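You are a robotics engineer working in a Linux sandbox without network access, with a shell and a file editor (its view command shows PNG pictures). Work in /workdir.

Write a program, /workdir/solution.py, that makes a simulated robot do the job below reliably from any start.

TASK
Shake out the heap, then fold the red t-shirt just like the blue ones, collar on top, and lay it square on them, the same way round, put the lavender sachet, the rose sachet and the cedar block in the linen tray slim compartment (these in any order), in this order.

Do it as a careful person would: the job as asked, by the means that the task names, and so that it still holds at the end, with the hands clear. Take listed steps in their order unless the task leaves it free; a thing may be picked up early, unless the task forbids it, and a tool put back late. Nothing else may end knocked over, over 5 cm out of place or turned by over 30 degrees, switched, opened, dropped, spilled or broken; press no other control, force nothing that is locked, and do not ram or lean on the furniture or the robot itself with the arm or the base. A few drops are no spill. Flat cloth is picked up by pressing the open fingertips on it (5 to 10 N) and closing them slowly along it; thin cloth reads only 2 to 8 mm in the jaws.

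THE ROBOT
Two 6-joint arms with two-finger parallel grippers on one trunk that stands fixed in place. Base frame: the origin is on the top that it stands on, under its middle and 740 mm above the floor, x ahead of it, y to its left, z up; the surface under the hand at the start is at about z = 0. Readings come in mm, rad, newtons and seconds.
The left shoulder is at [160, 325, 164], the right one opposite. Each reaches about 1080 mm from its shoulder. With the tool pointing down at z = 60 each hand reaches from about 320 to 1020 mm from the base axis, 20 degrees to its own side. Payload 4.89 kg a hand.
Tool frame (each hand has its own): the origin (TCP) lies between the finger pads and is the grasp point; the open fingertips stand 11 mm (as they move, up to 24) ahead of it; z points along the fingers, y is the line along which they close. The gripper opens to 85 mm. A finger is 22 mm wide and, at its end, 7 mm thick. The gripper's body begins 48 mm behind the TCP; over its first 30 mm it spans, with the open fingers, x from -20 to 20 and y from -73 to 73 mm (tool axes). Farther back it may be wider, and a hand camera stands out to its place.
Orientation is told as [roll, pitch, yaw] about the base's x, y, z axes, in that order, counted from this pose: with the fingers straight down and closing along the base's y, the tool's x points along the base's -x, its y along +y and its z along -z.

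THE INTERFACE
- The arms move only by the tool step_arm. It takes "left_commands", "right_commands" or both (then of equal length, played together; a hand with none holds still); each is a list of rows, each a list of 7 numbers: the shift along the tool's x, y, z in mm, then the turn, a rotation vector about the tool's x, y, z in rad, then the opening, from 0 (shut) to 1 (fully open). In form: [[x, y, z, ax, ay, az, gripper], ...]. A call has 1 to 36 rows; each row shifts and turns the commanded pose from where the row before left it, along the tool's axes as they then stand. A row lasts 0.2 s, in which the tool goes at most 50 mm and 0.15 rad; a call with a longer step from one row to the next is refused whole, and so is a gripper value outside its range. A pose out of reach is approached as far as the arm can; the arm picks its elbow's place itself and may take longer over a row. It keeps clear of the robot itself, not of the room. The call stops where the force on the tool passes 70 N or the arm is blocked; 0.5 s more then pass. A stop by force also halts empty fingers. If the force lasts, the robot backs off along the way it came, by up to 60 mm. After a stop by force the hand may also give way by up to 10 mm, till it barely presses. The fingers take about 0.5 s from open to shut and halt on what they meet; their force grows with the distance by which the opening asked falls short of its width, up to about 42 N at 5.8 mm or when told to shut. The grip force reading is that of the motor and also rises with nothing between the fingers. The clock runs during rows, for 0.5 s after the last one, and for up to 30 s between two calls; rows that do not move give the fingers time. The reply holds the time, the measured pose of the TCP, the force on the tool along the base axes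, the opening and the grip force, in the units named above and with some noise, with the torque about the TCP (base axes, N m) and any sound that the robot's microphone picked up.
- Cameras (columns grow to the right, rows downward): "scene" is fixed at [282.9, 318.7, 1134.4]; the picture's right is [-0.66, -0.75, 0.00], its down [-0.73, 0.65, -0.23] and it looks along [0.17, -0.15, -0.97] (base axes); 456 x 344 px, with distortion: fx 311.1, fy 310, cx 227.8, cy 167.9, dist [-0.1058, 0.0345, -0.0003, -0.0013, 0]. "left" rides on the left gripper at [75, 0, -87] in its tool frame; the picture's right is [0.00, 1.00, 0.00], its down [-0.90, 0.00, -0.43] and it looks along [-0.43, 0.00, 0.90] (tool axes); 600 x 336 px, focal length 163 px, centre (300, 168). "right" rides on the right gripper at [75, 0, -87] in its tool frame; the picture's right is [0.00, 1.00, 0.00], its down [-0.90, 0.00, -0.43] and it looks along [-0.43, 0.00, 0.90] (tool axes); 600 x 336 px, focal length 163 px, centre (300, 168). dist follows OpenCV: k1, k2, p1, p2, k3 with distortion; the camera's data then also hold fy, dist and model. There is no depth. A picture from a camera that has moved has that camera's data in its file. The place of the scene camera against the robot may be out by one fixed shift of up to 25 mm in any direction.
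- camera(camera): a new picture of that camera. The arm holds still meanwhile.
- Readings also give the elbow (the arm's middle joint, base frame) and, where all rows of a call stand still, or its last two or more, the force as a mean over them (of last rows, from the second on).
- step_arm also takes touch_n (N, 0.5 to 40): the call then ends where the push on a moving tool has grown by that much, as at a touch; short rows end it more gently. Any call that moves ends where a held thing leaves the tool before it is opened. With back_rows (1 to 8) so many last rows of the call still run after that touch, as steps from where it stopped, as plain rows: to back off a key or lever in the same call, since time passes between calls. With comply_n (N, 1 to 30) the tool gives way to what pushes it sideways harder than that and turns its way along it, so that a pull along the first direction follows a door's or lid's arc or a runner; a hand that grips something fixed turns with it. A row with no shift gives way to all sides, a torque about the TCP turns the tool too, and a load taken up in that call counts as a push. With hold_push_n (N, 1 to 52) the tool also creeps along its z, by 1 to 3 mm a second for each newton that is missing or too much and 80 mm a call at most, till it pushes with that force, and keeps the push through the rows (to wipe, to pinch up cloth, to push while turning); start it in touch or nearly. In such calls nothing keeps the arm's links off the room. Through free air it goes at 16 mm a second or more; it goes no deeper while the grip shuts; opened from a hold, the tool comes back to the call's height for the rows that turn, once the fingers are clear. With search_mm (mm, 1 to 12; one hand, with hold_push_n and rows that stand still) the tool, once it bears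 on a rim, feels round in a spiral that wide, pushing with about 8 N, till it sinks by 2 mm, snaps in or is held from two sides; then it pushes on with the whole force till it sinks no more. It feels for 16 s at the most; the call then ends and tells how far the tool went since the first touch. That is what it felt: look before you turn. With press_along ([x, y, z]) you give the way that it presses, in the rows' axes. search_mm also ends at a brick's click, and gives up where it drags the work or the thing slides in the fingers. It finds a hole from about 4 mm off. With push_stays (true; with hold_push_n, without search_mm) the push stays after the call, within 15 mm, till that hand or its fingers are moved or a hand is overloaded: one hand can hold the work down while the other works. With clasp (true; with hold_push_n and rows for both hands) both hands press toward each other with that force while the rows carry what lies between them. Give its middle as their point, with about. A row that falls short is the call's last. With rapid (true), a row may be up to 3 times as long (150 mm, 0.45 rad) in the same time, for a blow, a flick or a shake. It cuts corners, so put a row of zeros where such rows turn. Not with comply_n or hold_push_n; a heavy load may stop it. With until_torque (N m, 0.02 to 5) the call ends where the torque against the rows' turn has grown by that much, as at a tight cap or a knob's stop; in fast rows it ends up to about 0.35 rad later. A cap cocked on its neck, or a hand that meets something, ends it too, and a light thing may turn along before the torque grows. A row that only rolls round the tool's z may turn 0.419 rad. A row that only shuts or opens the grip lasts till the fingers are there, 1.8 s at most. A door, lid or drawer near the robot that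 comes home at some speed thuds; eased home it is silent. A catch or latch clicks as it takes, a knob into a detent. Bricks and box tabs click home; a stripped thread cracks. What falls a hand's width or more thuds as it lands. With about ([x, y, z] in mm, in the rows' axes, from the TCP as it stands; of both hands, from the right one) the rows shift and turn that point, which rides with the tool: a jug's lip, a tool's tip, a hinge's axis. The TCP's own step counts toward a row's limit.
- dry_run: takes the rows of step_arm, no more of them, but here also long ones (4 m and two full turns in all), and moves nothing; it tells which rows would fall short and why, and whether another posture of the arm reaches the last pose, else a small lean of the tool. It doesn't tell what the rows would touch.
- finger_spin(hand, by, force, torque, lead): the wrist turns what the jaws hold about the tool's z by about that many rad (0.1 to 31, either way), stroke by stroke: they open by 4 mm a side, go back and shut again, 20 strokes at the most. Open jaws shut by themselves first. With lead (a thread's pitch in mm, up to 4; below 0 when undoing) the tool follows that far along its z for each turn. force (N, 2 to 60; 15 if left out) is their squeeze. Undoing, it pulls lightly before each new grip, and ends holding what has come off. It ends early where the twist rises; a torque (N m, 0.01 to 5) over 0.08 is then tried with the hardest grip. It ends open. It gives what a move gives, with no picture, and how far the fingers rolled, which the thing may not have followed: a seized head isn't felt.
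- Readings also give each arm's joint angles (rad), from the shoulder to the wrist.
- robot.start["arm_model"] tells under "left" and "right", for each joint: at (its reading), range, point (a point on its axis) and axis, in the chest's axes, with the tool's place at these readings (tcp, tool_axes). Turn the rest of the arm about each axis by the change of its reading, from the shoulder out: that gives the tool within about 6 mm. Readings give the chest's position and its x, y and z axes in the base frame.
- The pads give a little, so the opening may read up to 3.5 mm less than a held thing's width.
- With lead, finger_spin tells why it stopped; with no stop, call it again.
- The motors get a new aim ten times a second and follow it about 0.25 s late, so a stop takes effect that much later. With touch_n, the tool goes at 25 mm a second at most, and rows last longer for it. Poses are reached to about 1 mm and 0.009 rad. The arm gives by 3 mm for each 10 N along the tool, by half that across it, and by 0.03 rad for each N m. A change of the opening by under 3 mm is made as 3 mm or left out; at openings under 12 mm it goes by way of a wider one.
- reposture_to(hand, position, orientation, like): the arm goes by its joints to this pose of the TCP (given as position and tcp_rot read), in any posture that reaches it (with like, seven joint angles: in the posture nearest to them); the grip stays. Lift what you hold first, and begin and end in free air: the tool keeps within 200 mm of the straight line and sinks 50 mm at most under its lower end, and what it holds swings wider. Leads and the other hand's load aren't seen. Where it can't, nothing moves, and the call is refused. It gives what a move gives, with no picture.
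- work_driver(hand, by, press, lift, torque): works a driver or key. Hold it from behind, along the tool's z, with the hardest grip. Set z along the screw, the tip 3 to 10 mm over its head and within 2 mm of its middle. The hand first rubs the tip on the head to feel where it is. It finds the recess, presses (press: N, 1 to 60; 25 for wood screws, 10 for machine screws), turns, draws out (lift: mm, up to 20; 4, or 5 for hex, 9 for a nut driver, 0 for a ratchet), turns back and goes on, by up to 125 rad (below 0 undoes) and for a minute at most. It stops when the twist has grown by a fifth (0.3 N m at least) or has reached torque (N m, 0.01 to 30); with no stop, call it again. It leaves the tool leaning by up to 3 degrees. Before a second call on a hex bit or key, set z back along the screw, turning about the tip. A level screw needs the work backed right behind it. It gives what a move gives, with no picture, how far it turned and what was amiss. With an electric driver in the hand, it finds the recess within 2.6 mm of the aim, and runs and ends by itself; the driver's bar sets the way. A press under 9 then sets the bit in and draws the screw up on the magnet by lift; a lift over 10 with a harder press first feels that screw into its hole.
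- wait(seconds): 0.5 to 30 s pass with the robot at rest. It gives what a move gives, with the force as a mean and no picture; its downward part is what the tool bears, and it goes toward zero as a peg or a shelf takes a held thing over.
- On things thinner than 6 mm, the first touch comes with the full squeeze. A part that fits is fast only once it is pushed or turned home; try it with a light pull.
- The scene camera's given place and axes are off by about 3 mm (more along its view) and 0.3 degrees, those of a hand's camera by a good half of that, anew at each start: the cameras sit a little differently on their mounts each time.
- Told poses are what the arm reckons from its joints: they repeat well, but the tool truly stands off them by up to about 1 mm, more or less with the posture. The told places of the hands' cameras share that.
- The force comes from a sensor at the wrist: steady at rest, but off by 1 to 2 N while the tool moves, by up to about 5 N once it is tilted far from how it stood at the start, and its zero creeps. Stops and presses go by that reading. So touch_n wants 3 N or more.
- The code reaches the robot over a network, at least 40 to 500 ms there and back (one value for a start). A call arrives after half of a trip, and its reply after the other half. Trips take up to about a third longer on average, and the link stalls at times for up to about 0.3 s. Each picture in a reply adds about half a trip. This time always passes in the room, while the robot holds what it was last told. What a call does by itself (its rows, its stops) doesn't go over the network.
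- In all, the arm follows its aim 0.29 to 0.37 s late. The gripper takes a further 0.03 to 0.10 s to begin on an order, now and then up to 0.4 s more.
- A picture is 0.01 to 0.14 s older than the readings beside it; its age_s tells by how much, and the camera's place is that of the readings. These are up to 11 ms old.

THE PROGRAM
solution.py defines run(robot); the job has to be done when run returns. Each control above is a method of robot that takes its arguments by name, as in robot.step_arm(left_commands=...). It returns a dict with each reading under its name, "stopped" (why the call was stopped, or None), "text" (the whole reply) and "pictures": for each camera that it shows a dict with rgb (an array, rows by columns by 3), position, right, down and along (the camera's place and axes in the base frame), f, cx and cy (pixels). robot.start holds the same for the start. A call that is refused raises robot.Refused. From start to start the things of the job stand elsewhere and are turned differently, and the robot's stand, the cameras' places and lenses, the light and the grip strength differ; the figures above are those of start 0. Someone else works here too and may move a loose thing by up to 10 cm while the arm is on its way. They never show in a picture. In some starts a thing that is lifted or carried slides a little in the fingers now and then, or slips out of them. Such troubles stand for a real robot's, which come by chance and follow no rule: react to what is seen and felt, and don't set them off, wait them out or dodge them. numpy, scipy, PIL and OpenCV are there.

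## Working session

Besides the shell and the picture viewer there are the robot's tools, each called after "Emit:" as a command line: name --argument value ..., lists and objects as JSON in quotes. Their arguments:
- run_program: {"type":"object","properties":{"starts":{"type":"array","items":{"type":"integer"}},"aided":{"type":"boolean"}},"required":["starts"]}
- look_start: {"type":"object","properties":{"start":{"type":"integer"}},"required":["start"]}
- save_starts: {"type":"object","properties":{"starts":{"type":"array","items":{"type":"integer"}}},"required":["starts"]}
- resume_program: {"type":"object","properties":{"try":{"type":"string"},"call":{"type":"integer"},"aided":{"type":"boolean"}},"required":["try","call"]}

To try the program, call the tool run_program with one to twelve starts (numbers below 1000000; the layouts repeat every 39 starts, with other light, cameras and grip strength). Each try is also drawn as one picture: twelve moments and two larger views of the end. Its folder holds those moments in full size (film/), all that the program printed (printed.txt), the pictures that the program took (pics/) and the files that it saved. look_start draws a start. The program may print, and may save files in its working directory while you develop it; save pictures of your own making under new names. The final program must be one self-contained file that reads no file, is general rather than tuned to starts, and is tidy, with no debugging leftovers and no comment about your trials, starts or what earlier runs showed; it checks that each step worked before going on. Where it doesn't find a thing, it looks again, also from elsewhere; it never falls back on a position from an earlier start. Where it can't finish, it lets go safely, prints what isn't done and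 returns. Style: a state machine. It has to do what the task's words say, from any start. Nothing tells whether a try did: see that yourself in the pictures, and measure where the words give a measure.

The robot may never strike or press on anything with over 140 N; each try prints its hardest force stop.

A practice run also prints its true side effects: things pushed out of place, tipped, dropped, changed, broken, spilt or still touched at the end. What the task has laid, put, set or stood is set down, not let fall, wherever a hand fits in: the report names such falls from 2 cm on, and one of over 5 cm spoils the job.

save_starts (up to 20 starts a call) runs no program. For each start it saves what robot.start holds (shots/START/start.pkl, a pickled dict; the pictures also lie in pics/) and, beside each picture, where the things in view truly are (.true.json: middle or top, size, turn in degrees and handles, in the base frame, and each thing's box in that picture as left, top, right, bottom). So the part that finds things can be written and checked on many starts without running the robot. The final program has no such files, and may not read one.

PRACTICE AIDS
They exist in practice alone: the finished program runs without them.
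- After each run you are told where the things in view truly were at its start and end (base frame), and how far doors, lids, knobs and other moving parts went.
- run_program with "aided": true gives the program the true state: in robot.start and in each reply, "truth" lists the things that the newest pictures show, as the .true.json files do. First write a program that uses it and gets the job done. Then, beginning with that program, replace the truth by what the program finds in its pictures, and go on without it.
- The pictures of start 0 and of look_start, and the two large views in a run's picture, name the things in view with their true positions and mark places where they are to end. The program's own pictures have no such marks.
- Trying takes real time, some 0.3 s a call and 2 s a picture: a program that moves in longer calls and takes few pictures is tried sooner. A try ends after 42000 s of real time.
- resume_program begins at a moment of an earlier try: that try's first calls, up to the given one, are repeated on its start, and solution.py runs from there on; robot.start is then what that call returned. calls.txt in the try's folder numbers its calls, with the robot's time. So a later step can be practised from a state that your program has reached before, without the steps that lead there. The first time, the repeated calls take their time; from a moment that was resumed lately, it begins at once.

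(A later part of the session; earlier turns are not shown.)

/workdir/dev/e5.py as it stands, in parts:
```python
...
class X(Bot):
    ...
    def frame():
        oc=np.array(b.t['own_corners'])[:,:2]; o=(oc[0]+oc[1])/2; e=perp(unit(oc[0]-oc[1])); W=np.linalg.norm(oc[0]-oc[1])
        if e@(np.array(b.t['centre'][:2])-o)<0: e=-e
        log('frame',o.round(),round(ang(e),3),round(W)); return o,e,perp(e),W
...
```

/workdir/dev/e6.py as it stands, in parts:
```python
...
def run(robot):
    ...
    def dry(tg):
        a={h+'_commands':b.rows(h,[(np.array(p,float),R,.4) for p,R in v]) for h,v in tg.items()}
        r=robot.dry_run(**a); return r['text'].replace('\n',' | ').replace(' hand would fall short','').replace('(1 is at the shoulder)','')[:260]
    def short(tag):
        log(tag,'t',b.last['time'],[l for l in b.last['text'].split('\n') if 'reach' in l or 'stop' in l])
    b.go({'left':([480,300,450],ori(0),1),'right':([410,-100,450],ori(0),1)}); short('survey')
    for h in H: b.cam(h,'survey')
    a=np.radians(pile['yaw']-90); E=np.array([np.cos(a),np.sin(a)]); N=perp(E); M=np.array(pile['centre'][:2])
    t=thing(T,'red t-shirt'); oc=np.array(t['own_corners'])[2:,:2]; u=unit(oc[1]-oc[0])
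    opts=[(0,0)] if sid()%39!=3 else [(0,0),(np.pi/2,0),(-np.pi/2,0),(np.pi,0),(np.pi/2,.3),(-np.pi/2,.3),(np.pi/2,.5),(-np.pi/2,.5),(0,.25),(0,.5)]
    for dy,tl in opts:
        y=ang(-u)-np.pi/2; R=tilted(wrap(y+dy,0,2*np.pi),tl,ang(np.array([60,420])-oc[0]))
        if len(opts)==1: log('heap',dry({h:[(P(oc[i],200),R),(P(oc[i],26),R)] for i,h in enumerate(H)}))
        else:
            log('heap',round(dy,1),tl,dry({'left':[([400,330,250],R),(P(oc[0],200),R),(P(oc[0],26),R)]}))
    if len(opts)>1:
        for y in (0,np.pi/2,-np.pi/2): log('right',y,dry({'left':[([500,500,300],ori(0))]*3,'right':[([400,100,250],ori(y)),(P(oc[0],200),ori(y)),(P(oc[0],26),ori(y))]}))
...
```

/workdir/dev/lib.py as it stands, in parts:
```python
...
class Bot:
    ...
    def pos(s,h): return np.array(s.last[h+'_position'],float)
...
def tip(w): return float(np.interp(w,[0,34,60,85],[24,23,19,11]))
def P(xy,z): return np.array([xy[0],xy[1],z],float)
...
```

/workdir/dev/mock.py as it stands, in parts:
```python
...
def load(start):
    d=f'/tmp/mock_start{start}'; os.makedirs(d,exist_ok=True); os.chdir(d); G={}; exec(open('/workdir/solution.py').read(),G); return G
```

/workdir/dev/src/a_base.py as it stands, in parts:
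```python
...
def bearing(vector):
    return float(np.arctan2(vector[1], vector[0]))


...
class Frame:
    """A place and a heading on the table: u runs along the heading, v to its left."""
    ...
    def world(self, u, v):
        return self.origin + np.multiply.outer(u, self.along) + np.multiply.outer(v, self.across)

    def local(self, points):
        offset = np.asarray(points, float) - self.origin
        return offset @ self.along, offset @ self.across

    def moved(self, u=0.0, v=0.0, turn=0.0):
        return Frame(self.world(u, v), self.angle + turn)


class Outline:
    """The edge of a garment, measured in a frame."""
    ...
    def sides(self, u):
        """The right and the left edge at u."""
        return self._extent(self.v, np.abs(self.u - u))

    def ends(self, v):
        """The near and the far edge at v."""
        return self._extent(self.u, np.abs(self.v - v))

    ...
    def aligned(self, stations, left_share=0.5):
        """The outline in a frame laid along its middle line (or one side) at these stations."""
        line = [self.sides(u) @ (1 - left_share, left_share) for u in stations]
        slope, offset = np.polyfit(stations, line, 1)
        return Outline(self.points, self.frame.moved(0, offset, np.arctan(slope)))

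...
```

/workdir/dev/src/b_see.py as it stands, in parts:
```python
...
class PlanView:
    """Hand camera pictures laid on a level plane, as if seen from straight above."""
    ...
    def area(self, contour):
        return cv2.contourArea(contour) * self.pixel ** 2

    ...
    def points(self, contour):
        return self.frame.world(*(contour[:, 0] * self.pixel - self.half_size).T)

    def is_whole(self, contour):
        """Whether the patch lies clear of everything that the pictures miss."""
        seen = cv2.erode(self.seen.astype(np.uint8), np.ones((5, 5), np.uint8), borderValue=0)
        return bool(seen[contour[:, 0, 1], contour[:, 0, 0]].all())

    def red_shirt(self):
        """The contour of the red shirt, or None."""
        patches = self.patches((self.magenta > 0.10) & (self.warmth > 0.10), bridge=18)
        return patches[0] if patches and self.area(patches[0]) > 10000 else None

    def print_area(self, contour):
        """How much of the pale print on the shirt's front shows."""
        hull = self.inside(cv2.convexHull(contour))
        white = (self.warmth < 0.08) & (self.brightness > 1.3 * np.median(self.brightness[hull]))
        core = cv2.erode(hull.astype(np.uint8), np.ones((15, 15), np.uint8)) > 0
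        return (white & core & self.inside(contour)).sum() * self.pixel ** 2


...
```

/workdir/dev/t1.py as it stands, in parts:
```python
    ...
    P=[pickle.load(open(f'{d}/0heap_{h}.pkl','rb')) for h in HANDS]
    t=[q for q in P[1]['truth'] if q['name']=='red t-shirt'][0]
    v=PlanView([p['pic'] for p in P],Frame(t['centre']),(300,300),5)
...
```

View /workdir/dev/v.png

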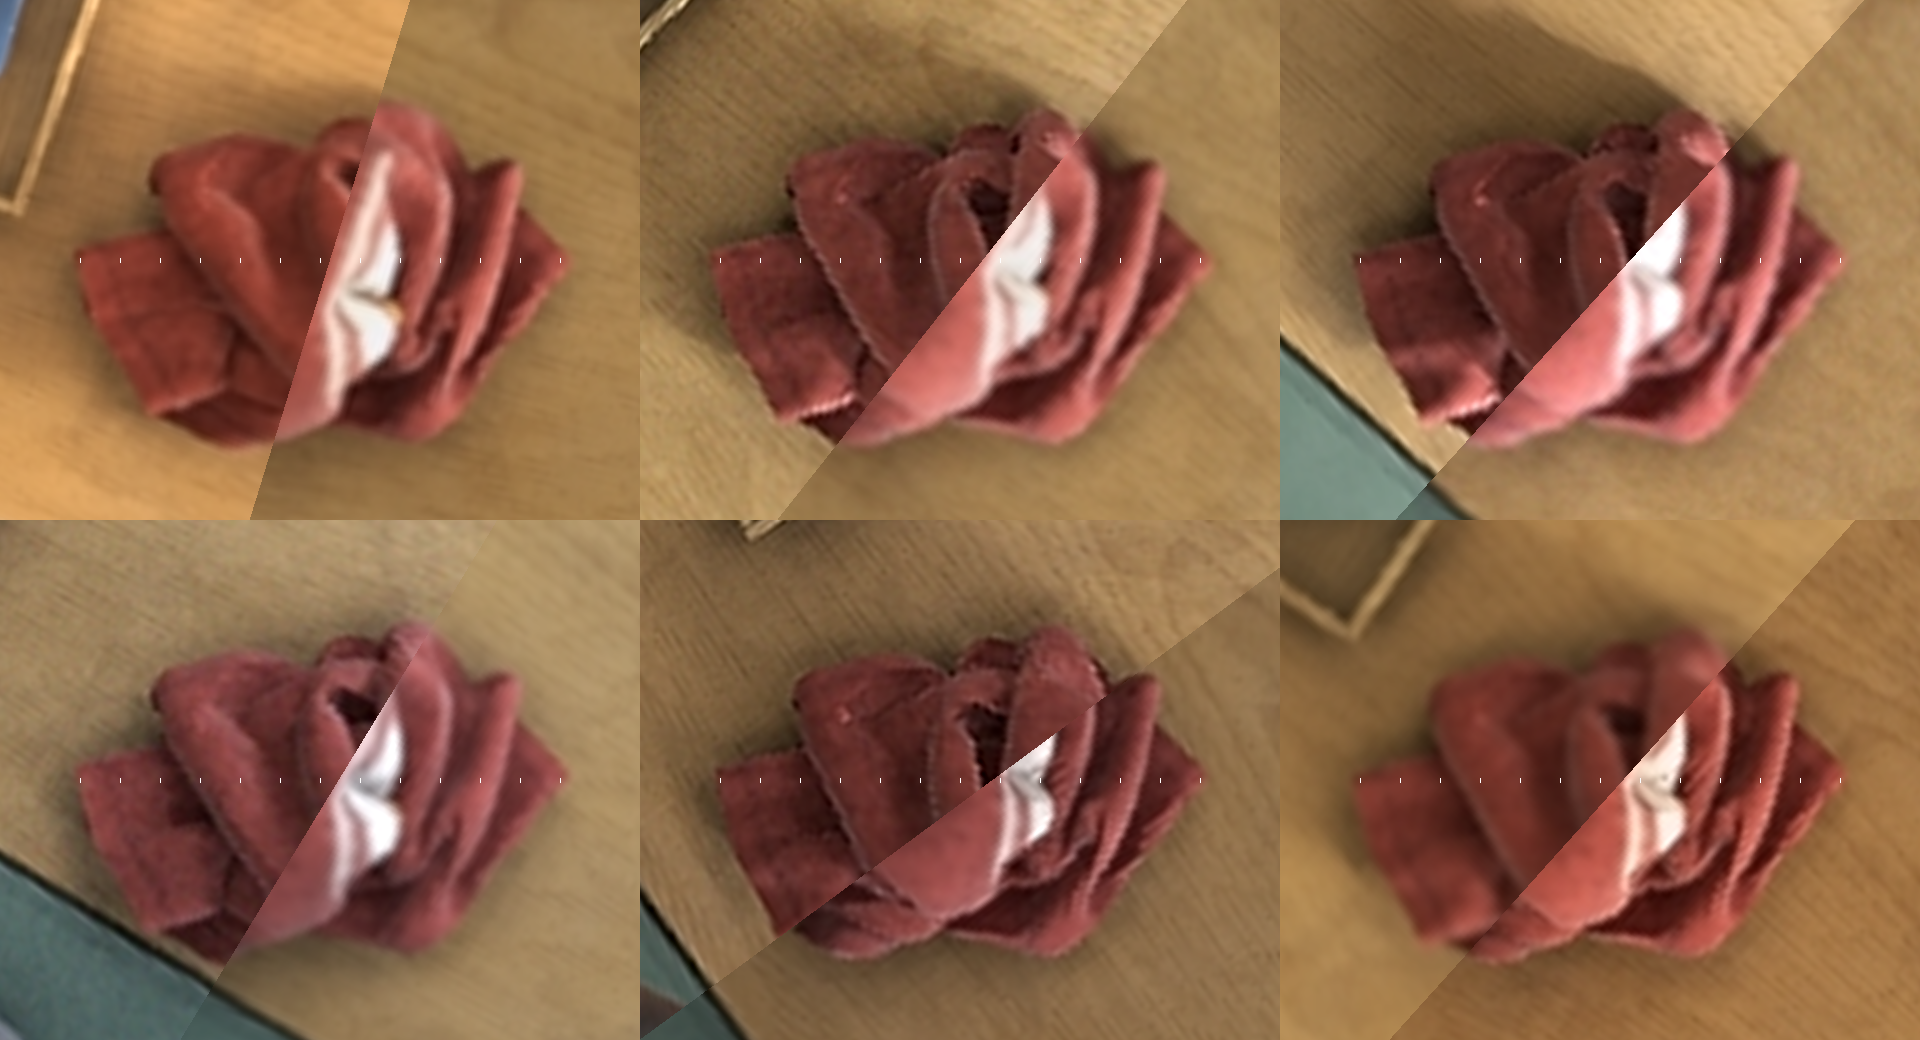

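```bash
cd /workdir && cat > dev/src/c_shirt.py <<'EOF'


# ---------------------------------------------------------------- the shirt's shapes

def near_edge(points):
    """The outline in a frame on the line between its two near corners, heading away."""
    left, right = (points[np.argmin(points @ (1, -side))] for side in (1, -1))
    return Outline(points, Frame((left + right) / 2, bearing(left - right) - np.pi / 2))


def open_hem(points):
    """The outline in a frame at the hem, if that lies open and nearest to the robot, or None."""
    outline = near_edge(points)
    widths = np.array([np.ptp(outline.sides(u)) for u in (25, 60, 100)])
    bow = max(abs(outline.ends(v)[0]) for v in np.arange(-100, 101, 20))
    is_open = widths[0] > 0.8 * SHIRT_WIDTH and widths.max() < 1.15 * SHIRT_WIDTH and bow < 35
    return outline if is_open and outline.length > 150 else None


def hem_to_collar(points):
    """The outline in a frame at the middle of the hem, heading for the middle of the collar."""
    body = near_edge(points).aligned(np.arange(50, 221, 10))
    collar = body.frame.world(*(body.tip(1) + body.tip(-1)) / 2)
    waist = body.frame.world(70, 0)
    outline = Outline(points, Frame(waist, bearing(collar - waist)))
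    return Outline(points, outline.frame.moved(np.median(
        [outline.ends(v)[0] for v in np.arange(-60, 61, 10)])))
EOF
cat > dev/t2.py <<'EOF'
import sys,pickle,glob,json,numpy as np,cv2
exec(''.join(open(f'/workdir/dev/src/{n}.py').read() for n in('a_base','b_see','c_shirt')))
r=lambda a:str(np.round(a).astype(int).tolist()).replace(' ','')
for st in sys.argv[1].split(','):
  for d in sorted(glob.glob('/workdir/runs/008_*')):
    try: P=[pickle.load(open(f'{d}/{st}_{h}.pkl','rb')) for h in HANDS]
    except FileNotFoundError: continue
    t=[q for q in P[1]['truth'] if q['name']=='red t-shirt'][0]
    v=PlanView([p['pic'] for p in P],Frame(t['centre']),(400,400),6); c=v.red_shirt(); pts=v.points(c)
    o=near_edge(pts); oc=np.array(t['own_corners'])[:2,:2]
    print(st,d.split('start')[1],'whole',v.is_whole(c),'hem',open_hem(pts) is not None,'print',v.print_area(c),'ang',round(np.degrees(o.frame.angle)),'sides',r([o.sides(u) for u in(14,25,60,100)]),'oc',r(np.array(o.frame.local(oc)).T),'near',r([o.ends(v)[0] for v in(-130,-100,-50,0,50,100,130)]))
    if st!='1sleeve' and o.length>350:
        h=hem_to_collar(pts); L=(h.tip(1)[0]+h.tip(-1)[0])/2
        print('     ang %.1f'%np.degrees(h.frame.angle),'tips',r(h.tip(1)),r(h.tip(-1)),'sides',r([h.sides(u) for u in(38,120,220,L-130,L-100,L-65,L-45)]),'far',r([h.ends(v)[1] for v in(-170,-130,-90,0,90,130,170)]),'area',v.area(c))
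EOF
python3 dev/t2.py 1sleeve,2hem,4side,5side
```

```text
1sleeve 0 whole True hem True print 0.0 ang 5 sides [[-157,154],[-158,154],[-164,154],[-167,154]] oc [[5,-137],[-1,152]] near [-4,-8,-13,-14,-6,-3,0]
1sleeve 1 whole True hem True print 0.0 ang 5 sides [[-151,151],[-154,152],[-163,150],[-167,153]] oc [[-2,-140],[-2,153]] near [-5,-6,-8,-7,-7,-4,0]
1sleeve 10 whole True hem True print 0.0 ang 4 sides [[-155,156],[-158,157],[-158,158],[-161,158]] oc [[4,-152],[-4,159]] near [-2,-7,-11,-12,-5,-4,-2]
1sleeve 13 whole True hem True print 0.0 ang 3 sides [[-156,155],[-157,154],[-163,154],[-165,155]] oc [[6,-139],[-3,153]] near [-1,-5,-10,-11,-6,-5,-1]
1sleeve 17 whole True hem True print 0.0 ang -1 sides [[-152,158],[-154,158],[-157,153],[-161,149]] oc [[0,-141],[5,159]] near [-4,-7,-7,-10,-9,-7,-2]
1sleeve 2 whole True hem False print 584.0 ang -3 sides [[-193,195],[-203,195],[-200,187],[-174,-58]] oc [[-39,72],[-36,130]] near [-36,-50,-56,-80,-94,-58,-32]
1sleeve 20 whole True hem True print 8.0 ang 6 sides [[-157,157],[-156,157],[-153,157],[-160,158]] oc [[1,-155],[-1,156]] near [-4,-9,-13,-14,-9,-6,-3]
1sleeve 26 whole True hem False print 1584.0 ang 0 sides [[-179,193],[-177,201],[-169,205],[-134,174]] oc [[-30,90],[-16,122]] near [-38,-52,-69,-55,-77,-36,-10]Traceback (most recent call last):
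  File "/workdir/dev/t2.py", line 9, in <module>
    v=PlanView([p['pic'] for p in P],Frame(t['centre']),(400,400),6); c=v.red_shirt(); pts=v.points(c)
                                                                                           ~~~~~~~~^^^
  File "<string>", line 338, in points
TypeError: 'NoneType' object is not subscriptable
```

```bash
cd /workdir && sed -i 's/c=v.red_shirt(); pts=v.points(c)/c=v.red_shirt()\n    if c is None: continue\n    pts=v.points(c)/' dev/t2.py && python3 dev/t2.py 1sleeve,2hem,4side,5side | tail -n +9
```

```text
1sleeve 30 whole True hem True print 12.0 ang 6 sides [[-150,148],[-155,149],[-163,151],[-169,151]] oc [[1,-132],[-2,146]] near [-5,-4,-8,-8,-7,-3,1]
1sleeve 7 whole True hem True print 0.0 ang 4 sides [[-155,144],[-158,140],[-160,147],[-165,150]] oc [[12,-135],[-1,148]] near [1,-5,-9,-9,-7,-8,-3]
1sleeve 8 whole False hem False print 0.0 ang 14 sides [[-67,59],[-74,62],[-83,61],[-116,88]] oc [[-2,-47],[130,4]] near [132,83,-3,10,-1,83,83]
2hem 0 whole True hem False print 3116.0 ang 6 sides [[-205,209],[-205,204],[-194,186],[-172,128]] oc [[252,-174],[302,114]] near [-50,-83,-95,-89,-89,-63,-40]
     ang -5.8 tips [398,41] [404,-64] sides [[-126,139],[-198,187],[-153,151],[-147,161],[-146,166],[-145,171],[-143,173]] far [205,404,402,397,392,386,382] area 123640.0
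2hem 1 whole True hem False print 4032.0 ang -6 sides [[-152,162],[-161,171],[-176,161],[-195,125]] oc [[359,-132],[315,152]] near [-20,-48,-45,-65,-54,-31,-8]
     ang -6.8 tips [399,25] [419,-80] sides [[-107,142],[-152,178],[-138,160],[-132,169],[-132,173],[-128,177],[-125,179]] far [195,348,420,403,389,385,383] area 118286.0
2hem 10 whole True hem False print 2672.0 ang -2 sides [[-202,205],[-199,203],[-196,188],[-155,147]] oc [[289,-158],[275,158]] near [-46,-71,-84,-78,-84,-61,-40]
     ang 0.4 tips [393,52] [390,-52] sides [[-124,132],[-191,209],[-154,156],[-156,156],[-154,156],[-155,158],[-155,157]] far [161,387,390,390,391,389,162] area 122754.0
2hem 13 whole True hem True print 0.0 ang -2 sides [[-157,157],[-158,160],[-162,161],[-164,160]] oc [[3,-138],[1,154]] near [-1,-1,-3,-2,1,1,0]
     ang -2.3 tips [408,29] [382,-21] sides [[-160,161],[-164,160],[-162,154],[-199,180],[-197,201],[-180,188],[-175,171]] far [358,362,357,395,390,376,351] area 126140.0
2hem 17 whole True hem True print 0.0 ang 2 sides [[-155,161],[-154,160],[-157,160],[-162,160]] oc [[-2,-149],[-1,155]] near [0,3,1,0,-1,5,3]
     ang 0.7 tips [417,49] [416,-48] sides [[-155,159],[-164,160],[-161,159],[-202,208],[-198,194],[-181,171],[-157,151]] far [362,379,395,402,395,380,354] area 132394.0
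2hem 20 whole True hem True print 0.0 ang 1 sides [[-150,158],[-155,159],[-158,163],[-159,164]] oc [[-1,-158],[5,149]] near [-3,-3,-5,-6,-3,-3,-3]
     ang 3.0 tips [402,49] [409,-49] sides [[-159,158],[-163,160],[-162,152],[-191,183],[-197,196],[-188,172],[-165,155]] far [357,375,389,392,384,368,342] area 128014.0
2hem 30 whole True hem True print 0.0 ang 0 sides [[-154,150],[-156,152],[-162,154],[-164,156]] oc [[9,-135],[3,149]] near [-4,-2,0,0,2,2,0]
     ang 1.8 tips [418,47] [419,-47] sides [[-155,159],[-162,159],[-163,153],[-181,193],[-188,190],[-189,179],[-158,157]] far [367,380,395,400,399,382,366] area 130698.0
2hem 7 whole True hem False print 3256.0 ang -7 sides [[-170,166],[-177,159],[-193,147],[-222,112]] oc [[300,-133],[264,134]] near [-42,-58,-66,-76,-61,-39,-21]
     ang -2.1 tips [382,52] [389,-69] sides [[-99,155],[-154,194],[-149,156],[-149,161],[-144,164],[-141,167],[-138,168]] far [179,385,388,382,381,380,366] area 116312.0
4side 0 whole True hem False print 0.0 ang -18 sides [[-98,130],[-95,146],[-94,173],[-109,154]] oc [[-3,-95],[60,163]] near [150,-6,-22,-22,-18,-2,13]
     ang -29.9 tips [406,67] [405,-42] sides [[-149,131],[-132,138],[-145,168],[-201,248],[-185,261],[-169,201],[-155,177]] far [341,372,390,390,398,380,363] area 124208.0
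4side 1 whole True hem True print 0.0 ang 4 sides [[-148,147],[-151,148],[-152,149],[-154,149]] oc [[3,-145],[7,140]] near [-5,-7,-13,-16,-15,-9,-3]
     ang 5.6 tips [359,84] [349,-52] sides [[-149,149],[-152,149],[-156,142],[-157,141],[-164,164],[-165,197],[-164,199]] far [307,338,346,349,360,368,353] area 108022.0
4side 10 whole True hem True print 0.0 ang -2 sides [[-134,149],[-135,153],[-134,166],[-131,165]] oc [[2,-135],[32,123]] near [-2,-9,-19,-22,-14,-9,-2]
     ang 0.8 tips [385,66] [377,-64] sides [[-150,134],[-147,147],[-146,144],[-191,141],[-191,181],[-186,168],[-180,154]] far [352,372,375,374,383,370,314] area 114538.0
4side 13 whole True hem False print 0.0 ang -7 sides [[-113,113],[-112,116],[-108,120],[-99,123]] oc [[2,-50],[4,108]] near [15,-2,-13,12,8,-2,158]
     ang -1.7 tips [405,23] [408,-23] sides [[-114,112],[-110,112],[-113,111],[-113,141],[-112,166],[-109,145],[-109,125]] far [261,261,374,415,381,358,310] area 93018.0
4side 17 whole False hem True print 0.0 ang 0 sides [[-129,131],[-127,131],[-127,133],[-125,133]] oc [[2,-101],[0,124]] near [8,-6,4,0,0,0,8]
     ang -3.7 tips [419,37] [423,-53] sides [[-133,128],[-124,133],[-113,144],[-109,192],[-109,180],[-104,94],[-105,72]] far [53,99,391,409,355,327,336] area 101646.0
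4side 20 whole True hem True print 0.0 ang -1 sides [[-134,136],[-134,138],[-129,143],[-127,146]] oc [[3,-121],[5,125]] near [-2,-1,9,12,1,-2,-2]
     ang -0.7 tips [397,51] [409,-53] sides [[-139,133],[-128,138],[-117,141],[-116,190],[-116,186],[-109,157],[-115,125]] far [50,122,391,388,375,354,322] area 104986.0
4side 30 whole True hem False print 0.0 ang -3 sides [[-112,112],[-112,114],[-110,120],[-107,122]] oc [[11,-61],[5,109]] near [4,-5,-11,5,5,-2,165]
     ang -4.2 tips [420,43] [429,-62] sides [[-118,113],[-110,121],[-101,128],[-87,180],[-85,174],[-81,156],[-77,119]] far [56,56,297,411,394,374,349] area 96164.0
5side 0 whole True hem False print 0.0 ang -4 sides [[-63,71],[-64,76],[-66,65],[-91,49]] oc [[-3,-57],[48,17]] near [147,114,-8,-13,-5,20,20]
     ang -40.1 tips [418,31] [403,-23] sides [[-71,47],[-57,66],[-60,40],[-87,46],[-92,99],[-79,103],[-79,106]] far [70,70,317,409,409,394,394] area 54244.0
5side 1 whole False hem True print 0.0 ang 4 sides [[-152,155],[-155,152],[-153,145],[-154,149]] oc [[3,-143],[7,142]] near [-7,-13,-18,-20,-19,-13,-7]
     ang 2.4 tips [357,33] [360,-52] sides [[-151,153],[-149,152],[-141,149],[-143,147],[-151,178],[-154,216],[-151,214]] far [328,353,357,356,322,324,307] area 104268.0
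5side 10 whole True hem True print 0.0 ang -2 sides [[-134,149],[-135,153],[-134,166],[-131,165]] oc [[2,-135],[32,123]] near [-2,-9,-19,-22,-14,-9,-2]
     ang 0.8 tips [385,66] [377,-64] sides [[-150,134],[-147,147],[-146,144],[-191,141],[-191,181],[-186,168],[-180,154]] far [352,372,377,374,383,370,314] area 114658.0
5side 13 whole True hem False print 0.0 ang -7 sides [[-92,102],[-91,105],[-89,89],[-80,94]] oc [[0,-24],[33,112]] near [13,13,-2,4,2,12,332]
     ang -1.9 tips [426,24] [411,-21] sides [[-91,100],[-86,88],[-89,86],[-90,82],[-85,81],[-84,80],[-82,81]] far [299,299,309,414,201,33,33] area 70502.0
5side 17 whole True hem False print 0.0 ang 1 sides [[-97,99],[-98,99],[-98,100],[-97,101]] oc [[-5,-60],[4,43]] near [0,0,-13,-2,-7,0,14]
     ang 0.6 tips [426,50] [425,-50] sides [[-99,97],[-96,100],[-93,99],[-92,98],[-94,98],[-94,96],[-93,93]] far [101,101,403,414,407,237,237] area 79782.0
5side 20 whole True hem False print 0.0 ang -1 sides [[-104,110],[-104,113],[-99,115],[-96,106]] oc [[4,-92],[41,106]] near [0,0,9,12,5,0,18]
     ang 4.1 tips [398,48] [403,-48] sides [[-105,111],[-99,91],[-98,78],[-104,73],[-102,69],[-103,62],[-108,59]] far [366,366,380,388,180,69,69] area 72496.0
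5side 30 whole True hem False print 0.0 ang -4 sides [[-88,92],[-90,95],[-87,99],[-84,100]] oc [[7,-36],[13,85]] near [0,0,-7,2,-4,33,329]
     ang -2.8 tips [427,52] [434,-52] sides [[-95,92],[-91,92],[-84,93],[-74,96],[-70,98],[-69,100],[-66,101]] far [81,81,193,417,407,398,398] area 73846.0
```

```bash
cd /workdir && python3 - <<'EOF'
import pickle,glob,json,numpy as np
for d in sorted(glob.glob('runs/009_*')):
    s=int(d.split('start')[1]); pos={}
    for n in ('survey','tray','items','item0','item1','item2','slot'):
        try: T=pickle.load(open(f'{d}/{n}_left.pkl','rb'))['truth']
        except FileNotFoundError: continue
        for t in T:
            if 'centre' in t: pos.setdefault((t['name'],round(t['centre'][2]/12)),[]).append((n,t['centre'][:2]))
    for k,v in pos.items():
        a=np.array([p for _,p in v])
        if np.ptp(a,axis=0).max()>4: print(s,k,v)
EOF
grep -h -i -E "moved|someone|slid|slip" runs/00[689]_*/printed.txt runs/00[689]_*/log.txt | head; cat runs/009_start14/printed.txt | head -20; python3 -c "
import json;T=json.load(open('/workdir/shots/0/pics/000_scene.true.json'));print(T.keys());[print(t) for t in T['things']]"
```

```text
{'U': 3, 'w': 45, 'ins': 18, 'slide': 1, 'sh': 110, 'up': 'top', 'C': 'fold1', 'rg': 1}
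{'U': 3, 'w': 34, 'ins': 13, 'slide': 0, 'sh': 140, 'up': 'top', 'C': 'collar1', 'rg': 0}
{'U': 3, 'w': 34, 'ins': 25, 'slide': 0, 'sh': 110, 'up': 'ext', 'C': 'side2', 'rg': 0}
{'U': 2, 'w': 45, 'ins': 18, 'slide': 0, 'sh': 140, 'up': 'top', 'C': 'collar2', 'rg': 1}
{'U': 2, 'w': 34, 'ins': 13, 'slide': 1, 'sh': 140, 'up': 'ext', 'C': 'side2', 'rg': 0}
{'U': 3, 'w': 45, 'ins': 31, 'slide': 1, 'sh': 140, 'up': 'ext', 'C': 'left1', 'rg': 1}
{'U': 2, 'w': 34, 'ins': 25, 'slide': 1, 'sh': 140, 'up': 'top', 'C': 'fold1', 'rg': 0}
{'U': 2, 'w': 45, 'ins': 31, 'slide': 0, 'sh': 140, 'up': 'ext', 'C': 'collar1', 'rg': 1}
{'U': 3, 'w': 26, 'ins': 10, 'slide': 0, 'sh': 125, 'up': 'top', 'C': 'fold1', 'rg': 0}
{'U': 2, 'w': 34, 'ins': 13, 'slide': 0, 'sh': 140, 'up': 'ext', 'C': 'fold2', 'rg': 1}
dict_keys(['time_s', 'things'])
{'name': 'red t-shirt', 'centre': [312.0, -18.0, 32.0], 'corners': [[204.0, -4.0, 2.0], [408.0, -93.0, 3.0], [423.0, -37.0, 4.0], [232.0, 82.0, 8.0]], 'top_z': 111.0, 'own_corners': [[386.0, 9.0, 1.0], [319.0, -19.0, 1.0], [236.0, 63.0, 1.0], [387.0, -76.0, 1.0]], 'lies_open': 0.21, 'neck': [225.0, -20.0, 5.0], 'box': [267, 139, 314, 204]}
{'name': 'lavender sachet', 'centre': [741.0, 318.0, 10.0], 'size': [54.0, 44.0, 19.0], 'yaw': 99.0, 'tilt': 0, 'foot_top_z': [0.0, 19.0], 'box': [138, 136, 155, 153]}
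{'name': 'linen tray slim compartment', 'top': [608.0, 394.0, 6.0], 'size': [240.0, 66.0], 'yaw': 105.0}
{'name': 'rose sachet', 'centre': [759.0, 418.0, 10.0], 'size': [54.0, 44.0, 19.0], 'yaw': 63.0, 'tilt': 0, 'foot_top_z': [0.0, 19.0], 'box': [115, 151, 131, 164]}
{'name': 'cedar block', 'centre': [755.0, 525.0, 10.0], 'size': [48.0, 30.0, 20.0], 'yaw': 117.0, 'tilt': 0, 'foot_top_z': [0.0, 20.0], 'box': [94, 170, 108, 184]}
{'name': 'folded blue t-shirt', 'centre': [437.0, 342.0, 37.0], 'size': [189.0, 229.0, 21.0], 'yaw': 106.0, 'tilt': 0, 'foot_top_z': [27.0, 48.0], 'box': [154, 174, 228, 245]}
{'name': 'folded blue t-shirt', 'centre': [435.0, 346.0, 16.0], 'size': [189.0, 229.0, 21.0], 'yaw': 104.0, 'tilt': 0, 'foot_top_z': [4.0, 28.0], 'box': [154, 193, 225, 246]}
{'name': 'linen tray', 'centre': [474.0, 358.0, 11.0], 'size': [260.0, 360.0, 22.0], 'yaw': 105.0, 'tilt': 0, 'foot_top_z': [0.0, 22.0], 'box': [122, 148, 246, 264]}
```

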